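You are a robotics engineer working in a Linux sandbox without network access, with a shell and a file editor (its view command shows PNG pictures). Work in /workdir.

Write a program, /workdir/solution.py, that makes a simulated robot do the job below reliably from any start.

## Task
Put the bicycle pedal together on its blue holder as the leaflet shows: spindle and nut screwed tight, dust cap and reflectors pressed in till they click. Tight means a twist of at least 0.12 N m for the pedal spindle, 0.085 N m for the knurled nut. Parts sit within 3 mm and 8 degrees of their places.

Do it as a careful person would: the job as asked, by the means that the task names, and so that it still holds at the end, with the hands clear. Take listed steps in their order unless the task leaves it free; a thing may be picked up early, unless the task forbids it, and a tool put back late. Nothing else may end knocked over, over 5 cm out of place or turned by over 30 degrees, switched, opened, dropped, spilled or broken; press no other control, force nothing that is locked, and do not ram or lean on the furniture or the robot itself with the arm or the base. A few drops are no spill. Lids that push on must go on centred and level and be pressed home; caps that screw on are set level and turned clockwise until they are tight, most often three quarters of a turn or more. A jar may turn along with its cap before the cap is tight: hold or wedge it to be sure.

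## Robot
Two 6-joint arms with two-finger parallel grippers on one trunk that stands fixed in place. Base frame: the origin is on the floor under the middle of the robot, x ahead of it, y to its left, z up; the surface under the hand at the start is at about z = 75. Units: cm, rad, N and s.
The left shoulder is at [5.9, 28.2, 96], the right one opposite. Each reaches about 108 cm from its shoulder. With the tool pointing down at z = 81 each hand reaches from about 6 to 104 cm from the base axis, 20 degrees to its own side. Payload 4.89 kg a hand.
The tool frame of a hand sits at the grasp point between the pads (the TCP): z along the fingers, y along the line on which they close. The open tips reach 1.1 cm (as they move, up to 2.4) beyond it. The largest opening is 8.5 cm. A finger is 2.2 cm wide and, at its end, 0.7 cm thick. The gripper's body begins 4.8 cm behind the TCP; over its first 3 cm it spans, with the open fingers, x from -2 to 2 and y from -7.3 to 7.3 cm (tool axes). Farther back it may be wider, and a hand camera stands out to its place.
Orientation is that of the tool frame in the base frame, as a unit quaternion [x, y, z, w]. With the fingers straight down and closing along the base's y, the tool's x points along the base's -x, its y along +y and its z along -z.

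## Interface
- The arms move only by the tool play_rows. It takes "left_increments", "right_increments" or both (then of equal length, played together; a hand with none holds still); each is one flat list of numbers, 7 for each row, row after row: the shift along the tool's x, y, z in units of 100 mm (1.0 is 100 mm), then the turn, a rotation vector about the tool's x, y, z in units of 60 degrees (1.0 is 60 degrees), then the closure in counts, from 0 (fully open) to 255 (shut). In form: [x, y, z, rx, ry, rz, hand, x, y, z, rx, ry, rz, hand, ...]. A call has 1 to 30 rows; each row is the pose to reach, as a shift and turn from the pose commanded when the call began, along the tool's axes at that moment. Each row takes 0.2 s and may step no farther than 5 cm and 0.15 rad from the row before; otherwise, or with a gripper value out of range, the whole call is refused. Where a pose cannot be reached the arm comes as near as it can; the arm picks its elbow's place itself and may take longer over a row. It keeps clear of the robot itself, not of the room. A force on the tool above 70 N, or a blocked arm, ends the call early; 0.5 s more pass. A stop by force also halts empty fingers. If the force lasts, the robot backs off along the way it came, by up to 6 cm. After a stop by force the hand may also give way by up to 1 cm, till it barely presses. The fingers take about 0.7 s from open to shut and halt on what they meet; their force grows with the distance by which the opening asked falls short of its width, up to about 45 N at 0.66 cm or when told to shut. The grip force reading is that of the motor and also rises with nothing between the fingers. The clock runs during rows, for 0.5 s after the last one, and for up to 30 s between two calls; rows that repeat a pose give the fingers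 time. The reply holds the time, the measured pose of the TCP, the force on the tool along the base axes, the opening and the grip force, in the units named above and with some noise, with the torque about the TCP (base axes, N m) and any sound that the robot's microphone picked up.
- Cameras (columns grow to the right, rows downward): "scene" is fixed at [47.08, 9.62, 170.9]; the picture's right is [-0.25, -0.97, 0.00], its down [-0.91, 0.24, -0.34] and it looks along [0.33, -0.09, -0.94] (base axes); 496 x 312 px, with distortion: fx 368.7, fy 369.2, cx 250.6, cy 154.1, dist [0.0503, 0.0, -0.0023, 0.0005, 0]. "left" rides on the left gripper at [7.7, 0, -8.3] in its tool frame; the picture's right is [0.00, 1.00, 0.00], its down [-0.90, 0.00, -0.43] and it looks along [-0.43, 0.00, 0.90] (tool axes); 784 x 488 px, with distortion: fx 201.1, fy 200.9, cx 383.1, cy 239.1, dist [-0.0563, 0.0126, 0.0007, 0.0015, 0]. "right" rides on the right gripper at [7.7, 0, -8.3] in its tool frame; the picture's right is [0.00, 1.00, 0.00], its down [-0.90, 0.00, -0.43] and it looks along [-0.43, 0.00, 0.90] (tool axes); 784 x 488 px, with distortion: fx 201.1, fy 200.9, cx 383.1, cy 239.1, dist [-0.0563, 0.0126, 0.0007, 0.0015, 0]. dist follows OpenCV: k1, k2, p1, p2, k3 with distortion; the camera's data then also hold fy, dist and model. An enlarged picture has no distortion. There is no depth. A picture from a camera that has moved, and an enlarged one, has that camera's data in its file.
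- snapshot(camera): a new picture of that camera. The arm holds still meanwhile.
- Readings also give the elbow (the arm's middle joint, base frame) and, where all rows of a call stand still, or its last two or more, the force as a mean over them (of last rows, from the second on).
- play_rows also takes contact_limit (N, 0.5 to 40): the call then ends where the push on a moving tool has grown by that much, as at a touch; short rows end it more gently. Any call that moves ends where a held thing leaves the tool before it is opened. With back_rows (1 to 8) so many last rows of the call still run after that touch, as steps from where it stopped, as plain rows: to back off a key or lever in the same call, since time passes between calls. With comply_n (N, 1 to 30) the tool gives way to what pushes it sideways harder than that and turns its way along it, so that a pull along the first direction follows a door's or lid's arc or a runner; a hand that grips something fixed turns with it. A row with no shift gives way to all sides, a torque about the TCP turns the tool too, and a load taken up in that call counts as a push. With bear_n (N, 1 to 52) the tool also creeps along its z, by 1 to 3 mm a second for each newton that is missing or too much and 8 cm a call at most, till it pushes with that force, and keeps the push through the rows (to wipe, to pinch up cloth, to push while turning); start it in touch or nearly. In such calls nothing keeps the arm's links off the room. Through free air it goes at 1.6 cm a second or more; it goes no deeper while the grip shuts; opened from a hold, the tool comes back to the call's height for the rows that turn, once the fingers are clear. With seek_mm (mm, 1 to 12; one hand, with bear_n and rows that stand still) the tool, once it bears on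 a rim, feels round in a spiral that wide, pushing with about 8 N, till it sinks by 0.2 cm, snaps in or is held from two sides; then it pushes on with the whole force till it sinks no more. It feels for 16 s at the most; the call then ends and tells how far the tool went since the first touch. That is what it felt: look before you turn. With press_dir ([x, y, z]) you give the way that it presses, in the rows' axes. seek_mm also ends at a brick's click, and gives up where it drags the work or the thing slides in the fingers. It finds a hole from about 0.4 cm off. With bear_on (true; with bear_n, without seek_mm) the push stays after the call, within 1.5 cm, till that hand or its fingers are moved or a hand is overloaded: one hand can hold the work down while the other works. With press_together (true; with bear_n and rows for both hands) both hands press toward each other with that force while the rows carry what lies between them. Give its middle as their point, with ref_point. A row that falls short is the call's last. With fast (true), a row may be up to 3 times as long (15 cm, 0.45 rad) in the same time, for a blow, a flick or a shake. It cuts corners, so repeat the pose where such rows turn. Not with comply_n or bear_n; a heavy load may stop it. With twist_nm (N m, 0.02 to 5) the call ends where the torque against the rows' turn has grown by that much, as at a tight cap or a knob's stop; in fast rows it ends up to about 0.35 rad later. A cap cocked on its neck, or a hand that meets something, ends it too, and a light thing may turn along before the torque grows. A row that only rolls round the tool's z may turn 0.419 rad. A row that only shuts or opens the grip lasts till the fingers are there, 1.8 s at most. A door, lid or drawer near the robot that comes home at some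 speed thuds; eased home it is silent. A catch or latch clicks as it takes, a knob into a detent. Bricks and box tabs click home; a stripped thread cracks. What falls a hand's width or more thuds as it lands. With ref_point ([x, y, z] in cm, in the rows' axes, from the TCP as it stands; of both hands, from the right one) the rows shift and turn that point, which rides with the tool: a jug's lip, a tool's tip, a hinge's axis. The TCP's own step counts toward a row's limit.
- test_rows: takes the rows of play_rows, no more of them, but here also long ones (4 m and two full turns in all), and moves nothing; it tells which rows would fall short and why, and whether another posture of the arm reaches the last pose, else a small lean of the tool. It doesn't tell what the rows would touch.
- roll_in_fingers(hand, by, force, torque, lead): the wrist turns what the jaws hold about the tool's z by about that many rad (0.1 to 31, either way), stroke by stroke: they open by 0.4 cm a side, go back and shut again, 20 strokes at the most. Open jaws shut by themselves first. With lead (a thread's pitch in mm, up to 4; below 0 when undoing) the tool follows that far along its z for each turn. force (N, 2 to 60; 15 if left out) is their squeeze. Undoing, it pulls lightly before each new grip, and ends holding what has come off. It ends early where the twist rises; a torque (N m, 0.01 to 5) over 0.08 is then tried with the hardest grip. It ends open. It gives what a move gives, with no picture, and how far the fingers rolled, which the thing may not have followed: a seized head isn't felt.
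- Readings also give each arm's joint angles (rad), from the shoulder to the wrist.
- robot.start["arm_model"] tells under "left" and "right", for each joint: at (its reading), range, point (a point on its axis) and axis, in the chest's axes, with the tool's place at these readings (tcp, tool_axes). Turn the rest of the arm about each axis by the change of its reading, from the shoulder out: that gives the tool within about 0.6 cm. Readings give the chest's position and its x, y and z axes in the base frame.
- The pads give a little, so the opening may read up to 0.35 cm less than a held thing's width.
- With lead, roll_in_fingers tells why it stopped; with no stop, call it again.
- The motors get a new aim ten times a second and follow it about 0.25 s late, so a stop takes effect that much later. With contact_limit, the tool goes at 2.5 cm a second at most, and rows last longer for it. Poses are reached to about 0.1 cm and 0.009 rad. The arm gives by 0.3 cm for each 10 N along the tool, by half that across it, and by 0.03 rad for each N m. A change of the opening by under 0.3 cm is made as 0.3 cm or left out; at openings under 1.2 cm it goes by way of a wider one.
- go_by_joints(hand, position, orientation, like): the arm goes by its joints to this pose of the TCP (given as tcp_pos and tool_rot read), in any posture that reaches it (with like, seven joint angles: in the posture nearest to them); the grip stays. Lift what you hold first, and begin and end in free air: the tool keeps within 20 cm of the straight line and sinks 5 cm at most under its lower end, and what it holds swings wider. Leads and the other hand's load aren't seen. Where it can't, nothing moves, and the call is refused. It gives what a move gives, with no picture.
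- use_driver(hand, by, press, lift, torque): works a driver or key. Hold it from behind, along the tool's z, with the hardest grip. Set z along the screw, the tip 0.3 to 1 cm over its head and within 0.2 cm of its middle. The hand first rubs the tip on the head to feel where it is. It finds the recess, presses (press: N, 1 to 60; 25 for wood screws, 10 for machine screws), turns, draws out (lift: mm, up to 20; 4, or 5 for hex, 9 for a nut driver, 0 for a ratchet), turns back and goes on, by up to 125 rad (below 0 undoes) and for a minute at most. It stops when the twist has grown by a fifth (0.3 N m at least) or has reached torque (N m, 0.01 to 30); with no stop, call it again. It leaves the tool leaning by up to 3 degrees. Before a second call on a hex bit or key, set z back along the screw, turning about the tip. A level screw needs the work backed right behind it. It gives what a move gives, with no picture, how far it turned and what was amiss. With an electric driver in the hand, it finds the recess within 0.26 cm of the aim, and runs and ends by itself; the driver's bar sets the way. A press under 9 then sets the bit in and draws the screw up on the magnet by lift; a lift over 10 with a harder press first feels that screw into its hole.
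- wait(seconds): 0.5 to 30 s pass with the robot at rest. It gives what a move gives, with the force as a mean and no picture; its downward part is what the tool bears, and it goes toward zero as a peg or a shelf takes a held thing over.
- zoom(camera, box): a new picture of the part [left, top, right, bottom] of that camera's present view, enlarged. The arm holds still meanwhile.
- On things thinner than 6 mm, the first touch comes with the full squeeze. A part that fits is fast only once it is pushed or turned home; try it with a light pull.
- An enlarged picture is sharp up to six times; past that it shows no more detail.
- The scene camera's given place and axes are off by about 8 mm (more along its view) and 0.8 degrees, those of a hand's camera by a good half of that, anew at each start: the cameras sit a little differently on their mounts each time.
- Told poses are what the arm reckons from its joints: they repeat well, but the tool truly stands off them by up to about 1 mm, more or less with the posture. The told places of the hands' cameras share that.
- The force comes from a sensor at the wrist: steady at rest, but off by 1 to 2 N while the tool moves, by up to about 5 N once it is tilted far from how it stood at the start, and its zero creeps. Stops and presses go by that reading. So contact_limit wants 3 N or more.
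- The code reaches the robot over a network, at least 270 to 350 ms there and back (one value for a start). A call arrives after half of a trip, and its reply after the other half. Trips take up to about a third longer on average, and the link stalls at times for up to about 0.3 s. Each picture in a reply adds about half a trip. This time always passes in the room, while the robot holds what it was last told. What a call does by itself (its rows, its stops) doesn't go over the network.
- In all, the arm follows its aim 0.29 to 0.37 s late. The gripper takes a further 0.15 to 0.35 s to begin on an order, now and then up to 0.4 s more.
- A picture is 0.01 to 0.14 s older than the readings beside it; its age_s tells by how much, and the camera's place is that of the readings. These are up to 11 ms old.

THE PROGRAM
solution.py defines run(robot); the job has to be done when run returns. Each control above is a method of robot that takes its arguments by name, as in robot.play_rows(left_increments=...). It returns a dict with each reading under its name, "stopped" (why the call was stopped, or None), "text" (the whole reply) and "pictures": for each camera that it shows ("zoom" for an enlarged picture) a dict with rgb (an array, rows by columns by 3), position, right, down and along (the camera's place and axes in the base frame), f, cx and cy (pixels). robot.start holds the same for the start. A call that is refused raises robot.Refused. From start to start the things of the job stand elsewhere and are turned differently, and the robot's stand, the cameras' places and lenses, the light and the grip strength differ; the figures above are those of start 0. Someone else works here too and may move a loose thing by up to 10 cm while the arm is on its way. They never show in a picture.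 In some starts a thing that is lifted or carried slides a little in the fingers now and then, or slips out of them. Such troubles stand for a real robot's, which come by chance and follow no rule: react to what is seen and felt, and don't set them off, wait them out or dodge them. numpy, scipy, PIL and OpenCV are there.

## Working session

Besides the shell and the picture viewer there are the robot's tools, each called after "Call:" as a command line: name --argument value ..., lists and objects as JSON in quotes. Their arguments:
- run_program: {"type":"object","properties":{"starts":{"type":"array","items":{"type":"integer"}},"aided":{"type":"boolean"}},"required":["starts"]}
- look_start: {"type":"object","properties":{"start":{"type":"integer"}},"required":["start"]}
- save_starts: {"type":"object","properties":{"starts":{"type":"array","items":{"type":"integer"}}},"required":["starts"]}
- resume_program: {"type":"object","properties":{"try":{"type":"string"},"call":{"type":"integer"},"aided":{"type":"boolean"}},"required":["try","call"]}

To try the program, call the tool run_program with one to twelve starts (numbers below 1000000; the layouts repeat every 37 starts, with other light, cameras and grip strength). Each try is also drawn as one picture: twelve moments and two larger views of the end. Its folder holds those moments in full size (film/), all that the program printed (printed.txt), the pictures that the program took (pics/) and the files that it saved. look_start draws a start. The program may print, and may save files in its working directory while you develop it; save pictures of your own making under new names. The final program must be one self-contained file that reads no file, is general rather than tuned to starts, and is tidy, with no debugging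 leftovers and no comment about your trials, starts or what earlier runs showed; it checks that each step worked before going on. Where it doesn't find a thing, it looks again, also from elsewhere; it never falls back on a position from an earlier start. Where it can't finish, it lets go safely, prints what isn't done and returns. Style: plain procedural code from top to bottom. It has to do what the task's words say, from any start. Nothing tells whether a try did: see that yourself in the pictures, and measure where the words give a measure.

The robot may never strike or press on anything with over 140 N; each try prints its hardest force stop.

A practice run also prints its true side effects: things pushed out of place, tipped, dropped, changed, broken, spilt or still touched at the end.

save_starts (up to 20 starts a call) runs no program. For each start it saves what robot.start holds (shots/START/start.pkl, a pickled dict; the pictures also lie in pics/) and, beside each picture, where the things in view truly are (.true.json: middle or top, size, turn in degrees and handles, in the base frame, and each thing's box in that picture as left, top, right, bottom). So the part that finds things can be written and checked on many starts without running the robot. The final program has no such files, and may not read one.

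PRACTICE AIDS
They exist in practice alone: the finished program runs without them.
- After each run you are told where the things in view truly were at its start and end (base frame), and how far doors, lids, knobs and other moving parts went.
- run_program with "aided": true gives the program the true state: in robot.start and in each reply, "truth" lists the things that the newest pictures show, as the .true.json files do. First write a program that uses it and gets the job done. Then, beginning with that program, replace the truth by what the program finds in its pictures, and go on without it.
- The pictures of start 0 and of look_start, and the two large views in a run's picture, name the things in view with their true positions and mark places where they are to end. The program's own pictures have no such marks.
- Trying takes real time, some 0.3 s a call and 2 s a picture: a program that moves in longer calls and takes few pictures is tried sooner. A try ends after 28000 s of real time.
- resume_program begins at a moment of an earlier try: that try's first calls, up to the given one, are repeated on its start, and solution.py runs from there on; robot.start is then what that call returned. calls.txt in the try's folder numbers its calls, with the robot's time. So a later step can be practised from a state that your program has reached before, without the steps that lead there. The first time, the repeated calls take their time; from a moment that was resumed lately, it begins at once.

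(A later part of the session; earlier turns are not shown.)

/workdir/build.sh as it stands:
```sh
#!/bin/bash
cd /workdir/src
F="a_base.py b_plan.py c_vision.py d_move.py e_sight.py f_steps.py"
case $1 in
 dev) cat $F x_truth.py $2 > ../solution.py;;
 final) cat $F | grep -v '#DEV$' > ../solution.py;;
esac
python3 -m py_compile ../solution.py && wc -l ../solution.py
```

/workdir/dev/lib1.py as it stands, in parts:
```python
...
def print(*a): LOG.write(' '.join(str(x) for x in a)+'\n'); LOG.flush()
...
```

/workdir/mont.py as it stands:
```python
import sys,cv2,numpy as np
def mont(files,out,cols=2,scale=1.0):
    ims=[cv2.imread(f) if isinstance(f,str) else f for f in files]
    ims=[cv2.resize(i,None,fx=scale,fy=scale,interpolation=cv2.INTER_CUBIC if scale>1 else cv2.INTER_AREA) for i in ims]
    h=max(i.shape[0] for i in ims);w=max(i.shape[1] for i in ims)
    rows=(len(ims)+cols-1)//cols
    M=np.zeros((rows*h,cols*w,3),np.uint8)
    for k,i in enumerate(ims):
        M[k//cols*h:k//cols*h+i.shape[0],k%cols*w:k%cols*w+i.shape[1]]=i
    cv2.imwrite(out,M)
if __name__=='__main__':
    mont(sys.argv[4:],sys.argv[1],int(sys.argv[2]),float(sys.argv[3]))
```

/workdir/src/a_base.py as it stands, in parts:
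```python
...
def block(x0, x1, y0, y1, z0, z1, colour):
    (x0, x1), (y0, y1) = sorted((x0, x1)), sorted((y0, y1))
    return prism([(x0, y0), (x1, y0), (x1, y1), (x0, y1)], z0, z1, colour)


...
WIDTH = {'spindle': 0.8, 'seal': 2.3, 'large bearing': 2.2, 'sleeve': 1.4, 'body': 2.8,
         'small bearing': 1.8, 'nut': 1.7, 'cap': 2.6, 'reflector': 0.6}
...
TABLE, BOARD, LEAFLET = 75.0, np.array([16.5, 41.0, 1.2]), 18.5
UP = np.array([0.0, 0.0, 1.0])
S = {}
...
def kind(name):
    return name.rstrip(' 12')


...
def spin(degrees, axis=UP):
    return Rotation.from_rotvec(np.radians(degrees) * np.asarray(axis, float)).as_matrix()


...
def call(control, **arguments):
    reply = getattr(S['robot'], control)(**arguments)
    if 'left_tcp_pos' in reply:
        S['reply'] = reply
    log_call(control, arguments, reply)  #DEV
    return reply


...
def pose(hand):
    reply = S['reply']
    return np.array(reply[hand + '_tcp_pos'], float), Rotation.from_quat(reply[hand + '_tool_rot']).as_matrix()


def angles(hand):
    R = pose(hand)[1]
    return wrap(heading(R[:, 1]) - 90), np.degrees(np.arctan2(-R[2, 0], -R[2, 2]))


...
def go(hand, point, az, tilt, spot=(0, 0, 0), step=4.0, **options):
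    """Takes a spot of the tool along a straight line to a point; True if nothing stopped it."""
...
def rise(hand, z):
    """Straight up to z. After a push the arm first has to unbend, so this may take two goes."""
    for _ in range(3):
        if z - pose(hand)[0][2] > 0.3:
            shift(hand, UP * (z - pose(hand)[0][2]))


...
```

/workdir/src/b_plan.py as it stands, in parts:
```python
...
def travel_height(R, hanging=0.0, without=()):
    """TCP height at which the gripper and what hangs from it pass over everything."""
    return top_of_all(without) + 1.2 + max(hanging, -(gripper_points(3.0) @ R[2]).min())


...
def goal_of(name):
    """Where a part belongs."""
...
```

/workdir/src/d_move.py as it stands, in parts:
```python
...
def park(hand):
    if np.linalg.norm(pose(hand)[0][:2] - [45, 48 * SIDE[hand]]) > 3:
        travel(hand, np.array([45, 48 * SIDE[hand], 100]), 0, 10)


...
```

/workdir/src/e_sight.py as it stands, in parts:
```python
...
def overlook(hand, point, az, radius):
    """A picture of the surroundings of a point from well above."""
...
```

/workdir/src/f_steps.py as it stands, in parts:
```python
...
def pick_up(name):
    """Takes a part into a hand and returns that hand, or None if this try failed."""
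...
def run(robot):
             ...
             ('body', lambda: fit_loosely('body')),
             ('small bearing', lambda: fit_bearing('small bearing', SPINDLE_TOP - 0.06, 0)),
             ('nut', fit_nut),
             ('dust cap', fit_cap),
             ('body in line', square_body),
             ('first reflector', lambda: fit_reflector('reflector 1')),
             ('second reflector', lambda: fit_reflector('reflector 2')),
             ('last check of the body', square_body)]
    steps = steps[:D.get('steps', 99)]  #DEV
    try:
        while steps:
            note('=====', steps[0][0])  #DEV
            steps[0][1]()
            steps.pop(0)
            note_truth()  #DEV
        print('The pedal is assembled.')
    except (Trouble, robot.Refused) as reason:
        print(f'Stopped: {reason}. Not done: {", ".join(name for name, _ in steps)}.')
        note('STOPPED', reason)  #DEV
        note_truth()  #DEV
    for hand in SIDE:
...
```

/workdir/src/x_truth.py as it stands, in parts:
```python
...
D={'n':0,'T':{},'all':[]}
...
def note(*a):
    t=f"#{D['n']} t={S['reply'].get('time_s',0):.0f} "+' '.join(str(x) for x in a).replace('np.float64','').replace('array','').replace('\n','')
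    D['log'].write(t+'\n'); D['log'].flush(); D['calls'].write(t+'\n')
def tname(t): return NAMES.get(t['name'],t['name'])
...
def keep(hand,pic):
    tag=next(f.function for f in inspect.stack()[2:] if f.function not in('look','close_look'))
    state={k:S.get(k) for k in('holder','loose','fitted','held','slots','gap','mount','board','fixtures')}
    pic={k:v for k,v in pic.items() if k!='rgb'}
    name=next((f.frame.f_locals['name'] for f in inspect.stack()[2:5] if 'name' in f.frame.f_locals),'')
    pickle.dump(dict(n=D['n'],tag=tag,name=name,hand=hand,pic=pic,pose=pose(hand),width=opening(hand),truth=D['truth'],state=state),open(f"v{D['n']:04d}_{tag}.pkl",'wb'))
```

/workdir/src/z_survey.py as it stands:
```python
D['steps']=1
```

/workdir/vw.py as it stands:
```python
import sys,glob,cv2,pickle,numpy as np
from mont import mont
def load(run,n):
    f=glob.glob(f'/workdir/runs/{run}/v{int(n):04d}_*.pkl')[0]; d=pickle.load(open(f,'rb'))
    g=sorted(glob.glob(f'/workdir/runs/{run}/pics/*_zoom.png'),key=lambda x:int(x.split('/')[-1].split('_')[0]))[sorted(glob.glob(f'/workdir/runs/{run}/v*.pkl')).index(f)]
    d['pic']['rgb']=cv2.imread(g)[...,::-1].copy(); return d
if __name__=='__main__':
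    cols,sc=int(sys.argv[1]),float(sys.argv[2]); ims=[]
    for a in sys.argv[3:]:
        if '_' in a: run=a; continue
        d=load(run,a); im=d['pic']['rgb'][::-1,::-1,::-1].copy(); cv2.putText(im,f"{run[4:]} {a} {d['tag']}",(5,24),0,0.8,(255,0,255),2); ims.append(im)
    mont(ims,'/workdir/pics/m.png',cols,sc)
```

```bash
cd /workdir; sed -n '/===== seal/,$p' runs/024_start7/log.txt | sed 's/[()]//g' | cut -c1-170 | head -40; for s in 8 17; do echo "== $s"; grep -B14 -A3 "LOST" runs/024_start$s/moves.txt | sed 's/[()]//g' | cut -c1-200; done
```

```text
#133 t=283 ===== seal ring
#133 t=283 plan seal 'left', 0.0, 25, [0. , 0. , 0.2], [0. , 0. , 1.9], 3.5 [77.83 30.89 77.13]
#137 t=290 sight seal l 0.87 err [-0.01, -0.  , -0.08], 0, 0.0 
#140 t=294 sight seal l 0.88 err [-0.09,  0.01, -0.08], 0, 0.0 
#144 t=300 held seal 0.73 [-0.06 -0.04  0.03] true slide [-0.03, -0.06, -0.06], 1, 0.0 
#145 t=300 tower left 0.89 [83.88  8.88 76.09] -0.1 holder:[83.9, 8.9, 78.0] z76.2 y-90 t0
#148 t=310 set seal 0, 0 foot 5.86 enough 5.1499999999999995 [1.  3.5 9. ]
#151 t=314 set seal 0.12, 0 foot 5.82 enough 5.1499999999999995 [1.2 3.5 9.7]
#154 t=318 set seal -0.12, 0 foot 5.84 enough 5.1499999999999995 [9.9 2.5 8.8]
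#157 t=323 set seal 0.25, 0 foot 5.84 enough 5.1499999999999995 [0.7 3.4 9.4]
#160 t=328 set seal -0.25, 0 foot 5.8 enough 5.1499999999999995 [0.5 3.  9.2]
#163 t=332 set seal 0.0, 0.15 foot 5.81 enough 5.1499999999999995 [ 2.7  0.6 10.4]
#166 t=336 set seal 0.0, -0.15 foot 5.78 enough 5.1499999999999995 [ 0.4  3.5 10. ]
#170 t=341 held seal 0.48 [-0.26  0.06  0.12] true slide [ 0.03,  0.03, -0.08], 8, -0.0 SLID
#171 t=341 tower left 0.9 [83.84  8.9  76.09] 0.0 holder:[83.9, 8.9, 78.0] z76.2 y-90 t0
#174 t=347 set seal 0, 0 foot 12.79 enough 5.1499999999999995 [-1.1  1.5  9.1]
#177 t=351 set seal -0.12, 0 foot 12.81 enough 5.1499999999999995 [0.1 1.  9.7]
#180 t=356 set seal 0.12, 0 foot 12.75 enough 5.1499999999999995 [-0.2  1.5  9.6]
#183 t=360 set seal -0.25, 0 foot 12.67 enough 5.1499999999999995 [-1.   1.8 10.7]
#186 t=365 set seal 0.25, 0 foot 11.89 enough 5.1499999999999995 [5.1 0.4 3.9]
#189 t=369 set seal -0.0, 0.15 foot 11.34 enough 5.1499999999999995 [8.  0.4 9.5]
#192 t=374 set seal -0.0, -0.15 foot 10.41 enough 5.1499999999999995 [8.1 3.8 6.2]
#195 t=376 held seal 0.38 [-0.28 -0.03  0.13] true slide [ 0.28, -0.04, -0.27], 17, -0.0 SLID
#196 t=376 tower left 0.89 [83.85  8.88 76.08] 0.1 holder:[83.9, 8.9, 78.0] z76.2 y-90 t0
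#199 t=382 set seal 0, 0 foot 12.69 enough 5.1499999999999995 [-1.4  1.2 10.4]
#202 t=386 set seal -0.12, 0 foot 12.63 enough 5.1499999999999995 [-1.2  2.1 10.6]
#205 t=391 set seal 0.12, 0 foot 12.47 enough 5.1499999999999995 [-1.5  2.4 11.9]
#208 t=395 set seal -0.25, 0 foot 12.35 enough 5.1499999999999995 [-0.5  0.9 11. ]
#211 t=400 set seal 0.25, 0 foot 11.8 enough 5.1499999999999995 [-2.7  1.2 11.5]
#214 t=407 set seal -0.0, 0.15 foot 5.56 enough 5.1499999999999995 [-1.7  1.6  9.5]
#217 t=412 set seal -0.0, -0.15 foot 5.61 enough 5.1499999999999995 [-1.3  2.2  9.6]
#221 t=416 held seal 0.08 [ 0.38  0.03 -0.18] true slide [ 0.58, -0.01, -0.56], 79, 0.0 SLID
#222 t=416 tower left 0.89 [83.87  8.87 76.07] 0.1 holder:[83.9, 8.9, 78.0] z76.2 y-90 t0
#225 t=425 set seal 0, 0 foot 5.58 enough 5.1499999999999995 [-1.2  1.4  9.4]
#228 t=429 set seal -0.12, 0 foot 5.58 enough 5.1499999999999995 [-1.3  1.5  9.1]
#231 t=434 set seal 0.12, 0 foot 5.56 enough 5.1499999999999995 [-2.8  0.2  9.4]
#233 t=436 set seal -0.25, 0 foot 4.42 enough 5.1499999999999995 [0.  0.4 0.7]
#236 t=440 fitted seal 0.06 [0.06 0.01 5.1 ] 90.1 seal:[82.8, 8.7, 80.9] z79.8 y-86 t72
#239 t=443 tower left 0.92 [83.83  8.84 76.07] 0.1 holder:[83.9, 8.9, 78.0] z76.2 y-90 t0
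#240 t=443 fitted seal 0.11 [-0.01  0.    5.58] 90.1 seal:[82.8, 8.7, 80.9] z79.8 y-86 t72
== 8
#418 t=815 ===== second reflector
#418 t=815 plan reflector 2 'right', -5.4882114422510995, 15, [0. , 0. , 4.3], [0. , 0. , 1.8], 1.2 [ 92.38 -25.91  76.6 ]
#419 t=816.9 r n=1  p=[83.93 -0.99 93.1 ] az=-0.1 tilt=-0.1 F=[-0.2, 0.5, 0.7] M=[-0.05, -0.02, 0.02] w=0.0 g=28.3 
#420 t=819.4 r n=7  p=[ 91.91 -25.86  93.4 ] az=-5.6 tilt=15.2 F=[0.1, 0.4, 1.6] M=[-0.03, 0.08, 0.03] w=1.19 g=0.1 
#421 t=821.2 r n=4  p=[ 91.91 -25.82  85.86] az=-5.6 tilt=15.2 F=[0.5, 0.1, 1.1] M=[0.01, 0.11, 0.04] w=1.19 g=0.0 
#422 t=821 sight reflector 2 r 0.68 err [ 0.13,  0.06, -0.01], 0, -0.7 
#423 t=823.2 r n=1  p=[ 91.93 -25.92  84.78] az=-0.7 tilt=14.7 F=[0.8, 0.7, 0.5] M=[-0.07, 0.12, 0.02] w=1.19 g=0.1 
#424 t=825.2 r n=5 {'contact_limit': 6} p=[ 91.97 -25.94  82.63] az=-0.8 tilt=15.2 F=[0.3, 0.6, 0.9] M=[-0.05, 0.08, 0.02] w=1.19 g=0.0 
#425 t=825 sight reflector 2 r 0.74 err [ 0.19,  0.06, -0.01], 0, 0.1 
#426 t=827.6 r n=1  p=[ 91.97 -25.94  82.65] az=-0.8 tilt=15.2 F=[0.4, 0.6, 0.8] M=[-0.07, 0.07, 0.02] w=0.59 g=33.9 
#427 t=829.6 r n=5  p=[ 91.9  -25.94  96.9 ] az=-0.8 tilt=15.2 F=[0.2, 0.6, 0.2] M=[-0.07, 0.04, 0.01] w=0.59 g=33.5 
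#428 t=832.3 r n=9  p=[84.26  5.89 96.84] az=-0.3 tilt=15.2 F=[0.3, 0.4, 0.5] M=[-0.01, 0.05, 0.01] w=0.0 g=28.6 ['heard: thud', 'stopped in row 9 right hand: the held thing left the tool; the command
#428 t=832    text ['heard: thud', 'stopped in row 9 right hand: the held thing left the tool; the commanded pose is now the measured one']
#429 t=833.5 r n=1  p=[84.26  5.88 96.84] az=-0.2 tilt=15.2 F=[0.3, 0.0, 0.8] M=[0.03, 0.06, 0.04] w=0.0 g=28.4 
#429 t=834 LOST reflector 2
#430 t=834 fitted reflector 2 0.03 [0.02 4.37 6.24] 89.9 reflector:[83.9, -0.5, 84.8] z82.2 y-90 t1
#431 t=836.0 r n=1  p=[82.94  3.9  97.14] az=-0.2 tilt=15.3 F=[0.1, 0.6, 0.3] M=[-0.06, 0.03, 0.02] w=5.97 g=0.0 
#432 t=837.2 r n=1  p=[82.96  3.93 97.13] az=0.3 tilt=14.8 F=[0.9, 0.7, 0.2] M=[-0.07, 0.12, 0.02] w=5.97 g=0.0 
== 17
#370 t=737 ===== first reflector
#370 t=737 plan reflector 1 'right', -4.319302459261962, 3, [0. , 0. , 4.3], [0. , 0. , 1.8], 1.2 [ 87.44 -26.07  76.52]
#371 t=742.3 l n=15  p=[ 44.99  47.87 100.12] az=-0.2 tilt=9.9 F=[0.2, -0.2, 0.4] M=[0.06, 0.04, 0.03] w=6.04 g=0.0 
#372 t=746.1 r n=13  p=[ 87.36 -26.06  93.25] az=-4.2 tilt=3.0 F=[0.9, 0.7, 0.2] M=[-0.11, 0.14, -0.02] w=1.25 g=0.1 
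#373 t=747.7 r n=3  p=[ 87.37 -26.07  85.8 ] az=-4.2 tilt=2.9 F=[1.9, 1.0, 0.6] M=[-0.13, 0.26, -0.01] w=1.25 g=0.1 
#374 t=748 sight reflector 1 r 0.74 err [ 0.08, -0.11, -0.09], 0, -0.6 
#375 t=749.7 r n=1  p=[ 87.3  -26.18  84.89] az=-1.0 tilt=3.0 F=[1.2, 0.8, 0.4] M=[-0.11, 0.17, -0.01] w=1.25 g=0.1 
#376 t=751.6 r n=5 {'contact_limit': 6} p=[ 87.29 -25.99  82.54] az=-0.5 tilt=3.0 F=[1.5, 1.2, 0.8] M=[-0.17, 0.22, -0.01] w=1.25 g=0.1 
#377 t=752 sight reflector 1 r 0.76 err [ 0.12, -0.09, -0.09], 0, 0.3 
#378 t=753.9 r n=1  p=[ 87.3  -26.01  82.56] az=-0.5 tilt=3.0 F=[1.9, 1.1, 1.1] M=[-0.21, 0.28, 0.0] w=0.61 g=37.7 
#379 t=755.9 r n=5  p=[ 87.28 -26.1   96.85] az=-0.6 tilt=3.0 F=[1.1, 1.3, -0.5] M=[-0.18, 0.15, -0.02] w=0.61 g=37.2 
#380 t=758.4 r n=7  p=[83.67 -0.46 96.96] az=-0.3 tilt=3.0 F=[1.8, 0.0, 0.1] M=[0.0, 0.24, -0.01] w=0.0 g=29.2 ['heard: thud', 'stopped in row 7 right hand: the held thing left the tool; the commanded
#380 t=758    text ['heard: thud', 'stopped in row 7 right hand: the held thing left the tool; the commanded pose is now the measured one']
#381 t=759.6 r n=1  p=[83.67 -0.48 96.96] az=-0.3 tilt=3.0 F=[1.9, 0.4, 0.2] M=[-0.05, 0.27, -0.01] w=0.0 g=28.7 
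#381 t=760 LOST reflector 1
#382 t=760 fitted reflector 1 0.0 [-0.03 -4.45  7.  ] 89.6 reflector:[84.2, -3.0, 77.6] z76.1 y-90 t59
#383 t=761.5 r n=2  p=[82.82  3.94 97.16] az=0.1 tilt=15.1 F=[1.3, 0.5, 0.5] M=[-0.05, 0.19, -0.01] w=6.04 g=0.1 
#384 t=762.7 r n=1  p=[82.81  3.97 97.19] az=0.2 tilt=15.1 F=[1.4, 0.1, 0.1] M=[0.0, 0.19, 0.0] w=6.04 g=0.0 
```

```bash
cd /workdir; grep -B10 -A22 "LOST" runs/024_start15/moves.txt | sed 's/[()]//g' | cut -c1-180; sed -n '/===== body in line/,$p' runs/024_start15/log.txt | sed 's/[()]//g' | cut -c1-150 | head -34; python3 vw.py 3 0.6 024_start8 432 436 441 024_start17 384 388 024_start7 239 2>&1 | tail -2; ls runs/024_start8/v04[3-9]* runs/024_start17/v038* runs/024_start7/v02[3-4]* | xargs -n1 basename | paste -sd' '
```

```text
#179 t=366 sight sleeve l 0.58 err [ 0.03, -0.02,  0.04], 0, -0.0 
#180 t=367.4 l n=1  p=[88.76 30.84 83.9 ] az=0.0 tilt=-0.0 F=[-0.6, 0.1, 0.7] M=[-0.02, -0.08, 0.01] w=2.59 g=0.1 
#181 t=369.6 l n=5 {'contact_limit': 6} p=[88.73 30.77 81.47] az=-0.0 tilt=0.2 F=[-0.2, 0.5, 0.6] M=[-0.05, -0.03, 0.01] w=2.59 g=0.0 
#182 t=370 sight sleeve l 0.75 err [ 0.03, -0.02,  0.04], 0, -0.0 
#183 t=371.8 l n=1  p=[88.73 30.75 81.41] az=-0.0 tilt=0.2 F=[0.1, 0.7, 0.7] M=[-0.05, 0.02, 0.01] w=1.4 g=44.8 
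#184 t=373.4 l n=5  p=[88.8  30.73 91.32] az=-0.0 tilt=0.2 F=[-0.4, 0.1, 0.3] M=[-0.01, -0.05, 0.0] w=0.0 g=34.7 ['stopped in row 4 left hand: the held thing left the tool; the com
#184 t=373    text ['stopped in row 4 left hand: the held thing left the tool; the commanded pose is now the measured one']
#185 t=374.8 l n=2  p=[88.82 30.74 95.44] az=-0.0 tilt=0.2 F=[0.2, -0.1, 0.3] M=[0.01, 0.04, 0.01] w=0.0 g=34.8 
#186 t=377.1 l n=6  p=[83.86  9.02 95.52] az=0.0 tilt=0.2 F=[-0.3, 0.0, 1.1] M=[-0.01, -0.03, 0.02] w=0.0 g=34.9 
#187 t=378.3 l n=1  p=[83.86  9.08 95.51] az=-0.0 tilt=0.2 F=[0.5, 0.7, 0.9] M=[-0.09, 0.08, 0.02] w=0.0 g=34.0 
#187 t=378 LOST sleeve
#188 t=378 fitted sleeve 0.06 [-0.08  0.04  5.7 ] 89.3 sleeve:[88.9, 30.7, 78.7] z76.2 y160 t0
#189 t=380.5 l n=3  p=[82.8   9.06 97.15] az=0.0 tilt=15.1 F=[0.7, -0.5, -0.2] M=[0.1, 0.08, 0.02] w=6.05 g=0.1 
#190 t=381.7 l n=1  p=[82.93  9.05 97.13] az=0.1 tilt=14.9 F=[0.6, -0.4, -0.2] M=[0.07, 0.06, 0.02] w=6.05 g=0.1 
#191 t=382 tower left 0.93 [83.94  9.09 76.25] -0.9 holder:[84.0, 9.0, 78.0] z76.2 y-90 t0
#192 t=382 fitted sleeve 0.04 [-0.09  0.03  5.7 ] 89.1 sleeve:[88.9, 30.7, 78.7] z76.2 y160 t0
#193 t=384.8 l n=1  p=[80.44  9.12 99.98] az=-0.0 tilt=20.1 F=[0.4, -0.8, -0.4] M=[0.15, 0.01, 0.04] w=0.0 g=36.2 
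#194 t=385 hunt sleeve 8 0.81 [ 5.22 21.76  0.01] up 1.0 err [0.26, 0.14, 0.04], 0, 0 | other 0.22 [ 8.81 24.54  0.71] 
#194 t=385 plan sleeve 'left', 0.0, 0, [0., 0., 4.], [0. , 0. , 1.2], 2.5999999999999996 [89.16 30.84 76.26]
#195 t=388.2 l n=7  p=[89.21 30.87 92.68] az=-0.2 tilt=-0.3 F=[0.1, 0.3, 0.8] M=[-0.04, 0.02, 0.02] w=2.59 g=0.1 
#196 t=390.1 l n=4  p=[89.19 30.82 84.89] az=0.3 tilt=0.1 F=[0.6, 0.0, 1.0] M=[-0.01, 0.08, 0.01] w=2.59 g=0.1 
#197 t=390 sight sleeve l 0.64 err [0.06, 0.02, 0.04], 0, -0.0 
#198 t=391.9 l n=1  p=[88.83 30.66 83.96] az=-0.2 tilt=0.1 F=[0.1, 0.3, 0.8] M=[-0.06, 0.02, 0.01] w=2.59 g=0.0 
#199 t=394.1 l n=6 {'contact_limit': 6} p=[88.87 30.76 81.44] az=-0.2 tilt=0.1 F=[0.0, 0.3, 1.1] M=[-0.03, 0.0, 0.01] w=2.59 g=0.0 
#200 t=394 sight sleeve l 0.74 err [0.08, 0.01, 0.04], 0, -0.0 
#201 t=396.5 l n=1  p=[88.87 30.76 81.46] az=-0.2 tilt=0.1 F=[0.1, 0.4, 1.0] M=[-0.05, 0.02, 0.01] w=1.4 g=45.1 
#202 t=398.5 l n=5  p=[88.92 30.74 95.49] az=-0.2 tilt=0.1 F=[-0.1, 0.0, 0.1] M=[0.01, -0.01, -0.01] w=1.4 g=44.3 
#203 t=400.7 l n=6  p=[84.06  9.05 95.42] az=0.2 tilt=0.1 F=[0.0, 0.0, 0.5] M=[0.0, 0.0, 0.01] w=1.4 g=44.7 
#204 t=401 held sleeve 0.55 [ 0.01 -0.03 -0.  ] true slide [-0.01,  0.05,  0.06], 1, 0.0 
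#205 t=401 tower left 0.93 [83.97  9.04 76.25] -0.9 holder:[84.0, 9.0, 78.0] z76.2 y-90 t0
#206 t=403.2 l n=1  p=[84.06  9.05 94.75] az=0.2 tilt=0.1 F=[0.0, 0.2, 0.3] M=[-0.01, 0.01, 0.02] w=1.4 g=45.0 
#207 t=408.4 l n=20 {'contact_limit': 8} p=[84.    9.05 87.45] az=-0.2 tilt=0.1 F=[0.0, -0.8, 1.8] M=[0.01, -0.05, 0.01] w=1.4 g=44.8 ["stopped in row 20 left hand: the force on th
#207 t=408 set sleeve 0, 0 foot 6.0 enough 6.35 [ 0.  -0.8  1.8]
#375 t=710 ===== body in line
#378 t=713 tower left 0.9 [84.02  9.07 76.26] -1.1 holder:[84.1, 9.0, 78.0] z76.2 y-90 t0
#378 t=713 fitted body 0.46 [ 0.02 -0.03  5.3 ] 87.7 body:[84.1, 9.0, 84.5] z81.5 y-92 t0
#378 t=713 body yaw error 1.2
#379 t=713    truth nut:[84.1, 9.0, 88.5] z88.1 y-38 t0 | cap:[84.1, 9.0, 88.6] z87.6 y-14 t0 | holder:[84.1, 9.0, 78.0] z76.2 y-90 t0
#379 t=713 ===== first reflector
#379 t=713 plan reflector 1 'right', -3.747809129823395, 10, [0. , 0. , 4.3], [0. , 0. , 1.8], 1.2 [ 87.5  -21.    76.59]
#383 t=726 sight reflector 1 r 0.75 err [ 0.18, -0.  , -0.02], 0, 0.2 
#386 t=730 sight reflector 1 r 0.76 err [ 0.22, -0.  , -0.02], 0, 1.1 
#390 t=736 held reflector 1 0.72 [-0.22 -0.02  0.04] true slide [ 0.01, -0.03, -0.01], 0, -0.4 
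#391 t=736 tower right 0.83 [83.91  8.93 76.33] 0.5 holder:[84.1, 9.0, 78.0] z76.2 y-90 t0
#391 t=736 fitted body 0.5 [0.01 0.04 5.3 ] 88.5 body:[84.1, 9.0, 84.5] z81.5 y-92 t0
#393 t=742 set reflector 1 0, 0 foot 7.52 enough 9.0 [-0.52  0.79  0.3 ]
#396 t=746 fitted reflector 1 0.44 [-0.07 -4.34  5.86] 87.7 reflector:[83.8, 4.6, 84.9] z82.4 y-95 t0
#400 t=756 tower left 0.85 [84.01  9.01 76.38] -0.7 holder:[84.1, 9.0, 78.0] z76.2 y-90 t0
#400 t=756 fitted body 0.49 [-0.02 -0.01  5.3 ] 85.0 body:[84.1, 9.0, 84.5] z81.5 y-94 t0
#403 t=763    text ['heard: snap']
#403 t=763 press reflector 1 15 -0.28 True
#403 t=763 pressed reflector 1 'left', -2.3443553219096884, 0 -0.28 True
#406 t=766    truth cap:[84.1, 9.0, 88.6] z87.6 y-16 t1 | reflector:[83.8, 4.6, 84.7] z82.2 y-95 t1 | reflector:[92.5, -21.0, 79.1] z76.6 y-90 t0 | ho
#406 t=766 ===== second reflector
#406 t=766 plan reflector 2 'right', -5.128613996465447, 25, [0. , 0. , 4.3], [0. , 0. , 1.8], 1.2 [ 92.49 -20.99  76.59]
#411 t=779 sight reflector 2 r 0.55 err [-0.38, -0.03, -0.42], 0, 1.1 OFF
#411 t=779 plan reflector 2 'right', 1.1460307412079942, 25, [0. , 0. , 4.3], [0. , 0. , 1.8], 1.2 [ 92.88 -21.07  76.19]
#415 t=784 sight reflector 2 r 0.51 err [-1.18,  0.04, -0.42], 0, 6.4 OFF
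#415 t=784 plan reflector 2 'right', 6.395202604015452, 25, [0. , 0. , 4.3], [0. , 0. , 1.8], 1.2 [ 93.68 -20.93  76.19]
#419 t=790 sight reflector 2 r 0.64 err [-0.39, -0.01, -0.42], 0, -0.2 OFF
#422 t=794 sight reflector 2 r 0.52 err [-0.28,  0.01, -0.42], 0, 2.3 OFF
#426 t=801 held reflector 2 0.75 [-0.17 -0.06  0.08] true slide [-0.03,  0.02,  0.09], 1, -0.6 
#427 t=801 tower right 0.82 [83.95  8.98 76.33] -0.2 holder:[84.1, 9.0, 78.0] z76.2 y-90 t0
#427 t=801 fitted body 0.45 [0.01 0.01 5.3 ] 86.5 body:[84.1, 9.0, 84.6] z81.4 y-94 t1
#430 t=808 set reflector 2 0, 0 foot 9.51 enough 9.0 [-1.32 -1.38  6.3 ]
#433 t=813 set reflector 2 -0.12, 0 foot 9.44 enough 9.0 [-0.85 -0.85  7.6 ]
#436 t=817 set reflector 2 0.12, 0 foot 9.44 enough 9.0 [-2.14  0.57  8.3 ]
      ~~~~~~~~~~~~~~~~~~~~~~~~~~~~~~~~~~~~~~~~~~~~~~~~~~~~~^^^
IndexError: list index out of range
v0382_on_tower.pkl v0385_sight_tower.pkl v0386_on_tower.pkl v0388_overlook.pkl v0236_on_tower.pkl v0239_sight_tower.pkl v0240_on_tower.pkl v0242_overlook.pkl v0244_overlook.pkl v0246_overlook.pkl v0248_overlook.pkl v0430_on_tower.pkl v0433_sight_tower.pkl v0434_on_tower.pkl v0436_overlook.pkl v0439_overlook.pkl v0441_overlook.pkl
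```

```bash
cd /workdir; python3 vw.py 3 0.6 024_start8 436 441 024_start17 388 024_start15 411 419 386; python3 - <<'E'
import pickle
d=pickle.load(open('/workdir/runs/024_start8/v0441_overlook.pkl','rb'))
for t in d['truth']:
    if 'refl' in t['name']: print(t)
E
grep -n "resume\|^ *[0-9]" runs/024_start7/calls.txt | sed -n '144,149p' | cut -c1-120
```

```text
{'name': 'pedal reflector', 'centre': [83.9, -0.5, 84.8], 'size': [0.6, 1.6, 5.0], 'yaw': -90.0, 'tilt': 1, 'foot_top_z': [82.2, 87.3]}
{'name': 'pedal reflector', 'centre': [87.2, -2.7, 77.8], 'size': [0.6, 1.6, 5.0], 'yaw': -90.0, 'tilt': 55, 'foot_top_z': [76.1, 79.5]}
144:144 300.4 s zoom
145:145 301.0 s zoom
146:146 302.6 s play_rows
147:147 308.0 s play_rows
148:148 309.5 s play_rows
149:149 310.8 s play_rows
```

View /workdir/pics/m.png

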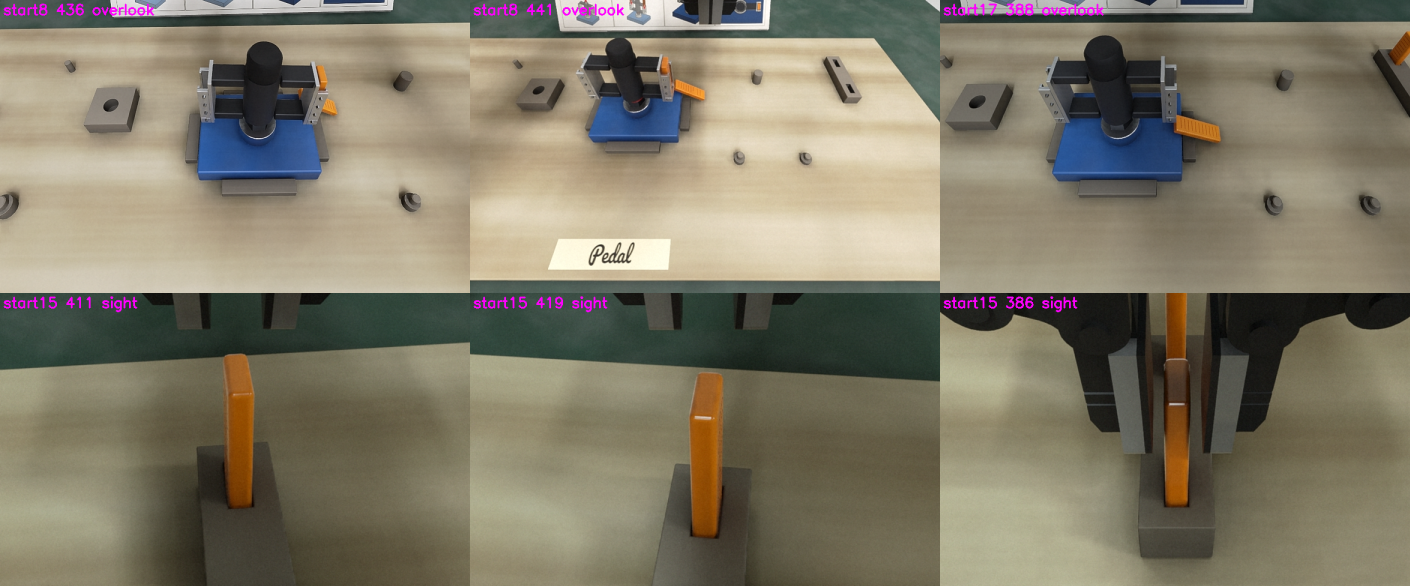

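```bash
cd /workdir; python3 - <<'E'
f='src/f_steps.py'; s=open(f).read()
s=s.replace("    steps = steps[:D.get('steps', 99)]  #DEV\n","    steps = D.get('steps', list)(steps)  #DEV\n")
s=s.replace("            note('=====', steps[0][0])  #DEV\n","            note_step(steps[0][0])  #DEV\n")
open(f,'w').write(s)
f='src/x_truth.py'; s=open(f).read()
s=s.replace("for k in('holder','loose','fitted','held','slots','gap','mount','board','fixtures')}","for k in S if k not in('robot','reply','hulls')}")
s+='''def note_step(name):
    note('=====',name)
    pickle.dump({k:S.get(k) for k in S if k not in('robot','reply','hulls')},open(f"s{D['n']:04d}.pkl",'wb'))
'''
open(f,'w').write(s)
E
echo "D['steps']=lambda steps:steps[:1]" > src/z_survey.py
cat > src/z_drops.py <<'E'
def drop_data():
    rng=np.random.default_rng(int(abs(S['robot'].start['right_tcp_pos'][0]*1000+S['robot'].start['left_tcp_pos'][1]*77)))
    S['fixtures'].append(([block(-1,1,-1,1,0,BOARD[2]+12.9,'steel')],TABLE*UP,np.eye(3)))
    for name in ('sleeve','cap','reflector 1','small bearing','large bearing','nut','seal','reflector 2','spindle','body'):
        if kind(name)=='reflector':
            S['fitted']['body']=(UP*5.3,spin(90))
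        try: hand=pick_up(name) or pick_up(name)
        except Trouble as e:
            note('skip',name,e); S['fitted'].clear(); continue
        goal=goal_of(name)[0]
        S['fitted'].clear()
        if hand is None: continue
        foot=S['held'][2]; p,R=pose(hand); az,tilt=angles(hand)
        rise(hand,travel_height(R,-(R@foot)[2]))
        p=pose(hand)[0]; way=(goal-p)*[1,1,0]; L=np.linalg.norm(way)
        a=rng.uniform(0,max(1,L-7))
        go(hand,p+way*a/L,az,tilt)
        S['gap'][hand]=WIDTH[kind(name)]+1.2
        go(hand,p+way*min(1,(a+9)/L),az,tilt,step=2.5)
        S['held']=None; S['last seen'][name]=pose(hand)[0]
        note('DROP',name,p+way*a/L,'heard' in S['reply']['text'])
        call('wait',seconds=2)
        overlook(hand,np.r_[pose(hand)[0][:2],S['holder'][0][2]],0,13)
        def mine():
            c=[t for t in D['truth'] if tname(t)==kind(name) and not any(kind(n)==kind(name) and np.linalg.norm(w[0][:2]-t['centre'][:2])<1.5 for n,w in S['loose'].items()) and not any(np.linalg.norm(np.subtract(t['centre'],c))<0.5 for c in D.get('done',[]))]
            return c[0] if c else None
        t=mine()
        if t is None:
            park(hand); call('snapshot',camera='scene'); t=mine()
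        note('LANDED',name,t)
        if t is None or t['centre'][2]<74: continue
        D.setdefault('done',[]).append(t['centre'])
        for az in (0,70,-70):
            overlook(hand,np.array(t['centre'])+rng.normal(0,0.5,3),az,6)
D['steps']=lambda steps:steps[:1]+[('drops',drop_data)]
E
./build.sh dev z_drops.py
```

```text
1598 ../solution.py
```

Call:
run_program --starts '[37,38,40,41,43,45,48,50]' --aided true

```text
start 37: the program ran to its end; ended at 459 s after 238 calls; force stops 0; side effects: none; picture: runs/025_start37/film.png
truly, at the start (base frame, cm): seal ring middle [78.0, 26.0, 77.4], turned -90.0 degrees; large bearing middle [87.0, 33.0, 77.4], turned -90.0 degrees; spacer sleeve middle [92.5, 2.4, 78.7], turned -162.0 degrees; pedal body middle [92.3, -15.6, 79.2], turned 86.0 degrees; small bearing middle [78.0, -9.0, 77.4], turned -90.0 degrees; pedal spindle middle [87.0, 19.0, 82.0], turned -90.0 degrees; knurled nut middle [78.0, -17.0, 77.2], turned -90.0 degrees; dust cap middle [75.7, -31.9, 77.2], turned -161.0 degrees; pedal reflector middle [87.5, -26.0, 79.1], turned -90.0 degrees; pedal reflector middle [92.5, -26.0, 79.1], turned -90.0 degrees; pedal holder middle [84.0, 4.0, 78.0], turned -90.0 degrees; pedal project board middle [84.0, 4.0, 76.7], turned -90.0 degrees
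truly, at the end (base frame, cm): seal ring middle [81.7, 11.9, 76.4], turned -74.0 degrees; large bearing middle [86.3, 24.9, 76.6], turned -90.0 degrees; spacer sleeve middle [93.3, 3.1, 76.9], turned 90.0 degrees; pedal body middle [86.9, -7.3, 78.0], turned 62.0 degrees; small bearing middle [79.8, -5.0, 76.6], turned -90.0 degrees; pedal spindle middle [83.6, 16.6, 77.0], turned -173.0 degrees; knurled nut middle [79.4, -12.3, 76.6], turned -90.0 degrees; dust cap middle [81.7, -8.0, 77.5], turned 112.0 degrees; pedal reflector middle [84.5, -19.0, 76.5], turned -11.0 degrees; pedal reflector middle [88.5, -8.9, 76.5], turned 163.0 degrees
The pedal is assembled.

start 38: the program ran to its end; ended at 425 s after 222 calls; force stops 0; side effects: none; picture: runs/025_start38/film.png
truly, at the start (base frame, cm): seal ring middle [83.0, 31.0, 77.4], turned -90.0 degrees; large bearing middle [92.0, 38.0, 77.4], turned -90.0 degrees; spacer sleeve middle [84.3, 27.7, 78.7], turned 144.0 degrees; pedal body middle [92.6, -12.3, 79.2], turned 86.0 degrees; small bearing middle [83.0, -4.0, 77.4], turned -90.0 degrees; pedal spindle middle [92.0, 24.0, 82.0], turned -90.0 degrees; knurled nut middle [83.0, -12.0, 77.2], turned -90.0 degrees; dust cap middle [74.1, -4.9, 77.2], turned -22.0 degrees; pedal reflector middle [92.5, -21.0, 79.1], turned -90.0 degrees; pedal reflector middle [97.5, -21.0, 79.1], turned -90.0 degrees
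truly, at the end (base frame, cm): seal ring middle [85.3, 23.5, 76.4], turned -89.0 degrees; large bearing middle [91.1, 28.2, 76.6], turned -90.0 degrees; spacer sleeve middle [86.0, 20.9, 78.7], turned 144.0 degrees; pedal body middle [87.5, -6.1, 78.0], turned 74.0 degrees; small bearing middle [86.6, 3.8, 78.6], turned -87.0 degrees; pedal spindle middle [90.0, 13.2, 83.4], turned -91.0 degrees; knurled nut middle [84.6, -6.6, 76.6], turned -92.0 degrees; dust cap middle [81.7, -0.7, 77.5], turned 34.0 degrees; pedal reflector middle [92.5, -21.0, 79.1], turned -90.0 degrees; pedal reflector middle [97.5, -21.0, 79.1], turned -90.0 degrees
The pedal is assembled.

start 40: the program ran to its end; ended at 447 s after 231 calls; force stops 0; side effects: none; picture: runs/025_start40/film.png
truly, at the start (base frame, cm): seal ring middle [78.0, 26.0, 77.4], turned -90.0 degrees; large bearing middle [87.0, 33.0, 77.4], turned -90.0 degrees; spacer sleeve middle [94.1, 1.2, 78.7], turned 174.0 degrees; pedal body middle [99.2, 8.5, 79.2], turned 67.0 degrees; small bearing middle [78.0, -9.0, 77.4], turned -90.0 degrees; pedal spindle middle [87.0, 19.0, 82.0], turned -90.0 degrees; knurled nut middle [78.0, -17.0, 77.2], turned -90.0 degrees; dust cap middle [73.5, -29.4, 77.2], turned -33.0 degrees; pedal reflector middle [87.5, -26.0, 79.1], turned -90.0 degrees; pedal reflector middle [92.5, -26.0, 79.1], turned -90.0 degrees; pedal holder middle [84.0, 4.0, 78.0], turned -90.0 degrees; pedal project board middle [84.0, 4.0, 76.7], turned -90.0 degrees
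truly, at the end (base frame, cm): seal ring middle [81.6, 20.9, 76.4], turned 54.0 degrees; large bearing middle [86.4, 27.4, 76.6], turned -91.0 degrees; spacer sleeve middle [94.7, 0.1, 76.9], turned -122.0 degrees; pedal body middle [94.6, 7.5, 79.2], turned 47.0 degrees; small bearing middle [78.0, -9.0, 77.4], turned -90.0 degrees; pedal spindle middle [80.8, 18.3, 77.1], turned -13.0 degrees; knurled nut middle [82.2, -6.5, 76.6], turned 84.0 degrees; dust cap middle [79.6, -10.7, 77.2], turned -36.0 degrees; pedal reflector middle [85.5, -13.5, 76.5], turned -175.0 degrees; pedal reflector middle [81.9, -9.3, 76.5], turned -175.0 degrees
The pedal is assembled.

start 41: the program ran to its end; ended at 451 s after 236 calls; force stops 0; side effects: none; picture: runs/025_start41/film.png
truly, at the start (base frame, cm): seal ring middle [78.0, 26.0, 77.4], turned -90.0 degrees; large bearing middle [87.0, 33.0, 77.4], turned -90.0 degrees; spacer sleeve middle [92.8, 18.9, 78.7], turned 153.0 degrees; pedal body middle [96.1, -0.7, 79.2], turned -30.0 degrees; small bearing middle [78.0, -9.0, 77.4], turned -90.0 degrees; pedal spindle middle [87.0, 19.0, 82.0], turned -90.0 degrees; knurled nut middle [78.0, -17.0, 77.2], turned -90.0 degrees; dust cap middle [73.5, 1.0, 77.2], turned -106.0 degrees; pedal reflector middle [87.5, -26.0, 79.1], turned -90.0 degrees; pedal reflector middle [92.5, -26.0, 79.1], turned -90.0 degrees; pedal holder middle [84.0, 4.0, 78.0], turned -90.0 degrees
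truly, at the end (base frame, cm): seal ring middle [82.5, 13.5, 76.4], turned 82.0 degrees; large bearing middle [86.6, 27.8, 76.6], turned -90.0 degrees; spacer sleeve middle [92.8, 18.9, 78.7], turned 153.0 degrees; pedal body middle [98.0, 3.8, 77.6], turned -22.0 degrees; small bearing middle [74.1, -3.0, 76.6], turned -28.0 degrees; pedal spindle middle [85.5, 10.5, 82.3], turned -88.0 degrees; knurled nut middle [81.7, -4.8, 76.6], turned -89.0 degrees; dust cap middle [70.8, 11.0, 77.5], turned -86.0 degrees; pedal reflector middle [83.0, -15.4, 77.0], turned -89.0 degrees; pedal reflector middle [90.3, -9.1, 76.5], turned 3.0 degrees
The pedal is assembled.

start 43: the program ran to its end; ended at 461 s after 235 calls; force stops 0; side effects: none; picture: runs/025_start43/film.png
truly, at the start (base frame, cm): seal ring middle [78.0, 16.0, 77.4], turned -90.0 degrees; large bearing middle [87.0, 23.0, 77.4], turned -90.0 degrees; spacer sleeve middle [87.9, -15.7, 78.7], turned -30.0 degrees; pedal body middle [94.4, 6.5, 79.2], turned 10.0 degrees; small bearing middle [78.0, -19.0, 77.4], turned -90.0 degrees; pedal spindle middle [87.0, 9.0, 82.0], turned -90.0 degrees; knurled nut middle [78.0, -27.0, 77.2], turned -90.0 degrees; dust cap middle [69.2, -20.9, 77.2], turned 14.0 degrees; pedal reflector middle [87.5, -36.0, 79.1], turned -90.0 degrees; pedal reflector middle [92.5, -36.0, 79.1], turned -90.0 degrees
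truly, at the end (base frame, cm): seal ring middle [82.0, 3.0, 76.4], turned -89.0 degrees; large bearing middle [85.6, 5.6, 76.6], turned -91.0 degrees; spacer sleeve middle [89.5, -13.2, 76.9], turned -93.0 degrees; pedal body middle [91.0, -1.8, 78.9], turned 2.0 degrees; small bearing middle [82.0, -10.3, 78.6], turned -90.0 degrees; pedal spindle middle [92.6, 2.3, 77.0], turned -130.0 degrees; knurled nut middle [81.4, -15.0, 76.6], turned -90.0 degrees; dust cap middle [69.5, -23.8, 77.2], turned -42.0 degrees; pedal reflector middle [85.1, -17.9, 78.7], turned -88.0 degrees; pedal reflector middle [92.2, -25.7, 77.0], turned -93.0 degrees
The pedal is assembled.

start 45: the program ran to its end; ended at 467 s after 235 calls; force stops 0; side effects: none; picture: runs/025_start45/film.png
truly, at the start (base frame, cm): seal ring middle [78.0, 26.0, 77.4], turned -90.0 degrees; large bearing middle [87.0, 33.0, 77.4], turned -90.0 degrees; spacer sleeve middle [89.1, 22.7, 78.7], turned 171.0 degrees; pedal body middle [92.0, -0.4, 79.2], turned -86.0 degrees; small bearing middle [78.0, -9.0, 77.4], turned -90.0 degrees; pedal spindle middle [87.0, 19.0, 82.0], turned -90.0 degrees; knurled nut middle [78.0, -17.0, 77.2], turned -90.0 degrees; dust cap middle [68.2, -24.8, 77.2], turned -41.0 degrees; pedal reflector middle [87.5, -26.0, 79.1], turned -90.0 degrees; pedal reflector middle [92.5, -26.0, 79.1], turned -90.0 degrees; pedal holder middle [84.0, 4.0, 78.0], turned -90.0 degrees; pedal project board middle [84.0, 4.0, 76.7], turned -90.0 degrees
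truly, at the end (base frame, cm): seal ring middle [83.4, 6.7, 78.4], turned 84.0 degrees; large bearing middle [83.4, 12.4, 76.6], turned 40.0 degrees; spacer sleeve middle [86.3, 11.9, 76.9], turned 43.0 degrees; pedal body middle [94.9, 1.8, 77.6], turned -71.0 degrees; small bearing middle [80.0, -4.8, 76.6], turned -91.0 degrees; pedal spindle middle [83.1, 17.4, 77.0], turned -128.0 degrees; knurled nut middle [79.1, -13.2, 76.6], turned 63.0 degrees; dust cap middle [73.2, -15.5, 77.2], turned -58.0 degrees; pedal reflector middle [82.1, -9.5, 77.0], turned -96.0 degrees; pedal reflector middle [88.3, -11.3, 76.5], turned 2.0 degrees
The pedal is assembled.

start 48: the program ran to its end; ended at 413 s after 217 calls; force stops 0; side effects: none; picture: runs/025_start48/film.png
truly, at the start (base frame, cm): seal ring middle [78.0, 21.0, 77.4], turned -90.0 degrees; large bearing middle [87.0, 28.0, 77.4], turned -90.0 degrees; spacer sleeve middle [97.7, -10.2, 78.7], turned -68.0 degrees; pedal body middle [89.5, -22.8, 79.2], turned 31.0 degrees; small bearing middle [78.0, -14.0, 77.4], turned -90.0 degrees; pedal spindle middle [87.0, 14.0, 82.0], turned -90.0 degrees; knurled nut middle [78.0, -22.0, 77.2], turned -90.0 degrees; dust cap middle [76.7, -37.7, 77.2], turned -129.0 degrees; pedal reflector middle [87.5, -31.0, 79.1], turned -90.0 degrees; pedal reflector middle [92.5, -31.0, 79.1], turned -90.0 degrees
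truly, at the end (base frame, cm): seal ring middle [81.1, 9.0, 76.4], turned -88.0 degrees; large bearing middle [87.0, 28.0, 77.4], turned -90.0 degrees; spacer sleeve middle [94.9, -8.2, 78.7], turned -61.0 degrees; pedal body middle [84.5, -13.4, 77.6], turned 56.0 degrees; small bearing middle [80.1, -9.7, 76.6], turned -89.0 degrees; pedal spindle middle [86.1, 9.2, 81.4], turned -90.0 degrees; knurled nut middle [82.1, -9.0, 77.1], turned 172.0 degrees; dust cap middle [76.9, -32.3, 77.2], turned 93.0 degrees; pedal reflector middle [98.8, -26.8, 77.0], turned -88.0 degrees; pedal reflector middle [92.7, -27.0, 76.5], turned 165.0 degrees
The pedal is assembled.

start 50: the program ran to its end; ended at 457 s after 238 calls; force stops 0; side effects: none; picture: runs/025_start50/film.png
truly, at the start (base frame, cm): seal ring middle [78.0, 21.0, 77.4], turned -90.0 degrees; large bearing middle [87.0, 28.0, 77.4], turned -90.0 degrees; spacer sleeve middle [90.6, 6.1, 78.7], turned -89.0 degrees; pedal body middle [95.3, -15.4, 79.2], turned -151.0 degrees; small bearing middle [78.0, -14.0, 77.4], turned -90.0 degrees; pedal spindle middle [87.0, 14.0, 82.0], turned -90.0 degrees; knurled nut middle [78.0, -22.0, 77.2], turned -90.0 degrees; dust cap middle [70.2, -14.4, 77.2], turned 44.0 degrees; pedal reflector middle [87.5, -31.0, 79.1], turned -90.0 degrees; pedal reflector middle [92.5, -31.0, 79.1], turned -90.0 degrees
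truly, at the end (base frame, cm): seal ring middle [80.0, 13.6, 76.4], turned -88.0 degrees; large bearing middle [91.8, 6.4, 76.6], turned -59.0 degrees; spacer sleeve middle [89.0, 4.3, 78.7], turned -46.0 degrees; pedal body middle [90.6, -9.3, 79.2], turned -152.0 degrees; small bearing middle [79.9, -9.7, 76.6], turned -91.0 degrees; pedal spindle middle [80.5, 7.9, 77.0], turned 130.0 degrees; knurled nut middle [81.5, -9.4, 77.1], turned -89.0 degrees; dust cap middle [75.8, -8.9, 77.2], turned 54.0 degrees; pedal reflector middle [85.4, -18.5, 76.5], turned -5.0 degrees; pedal reflector middle [88.1, -18.3, 76.5], turned 175.0 degrees
The pedal is assembled.
```

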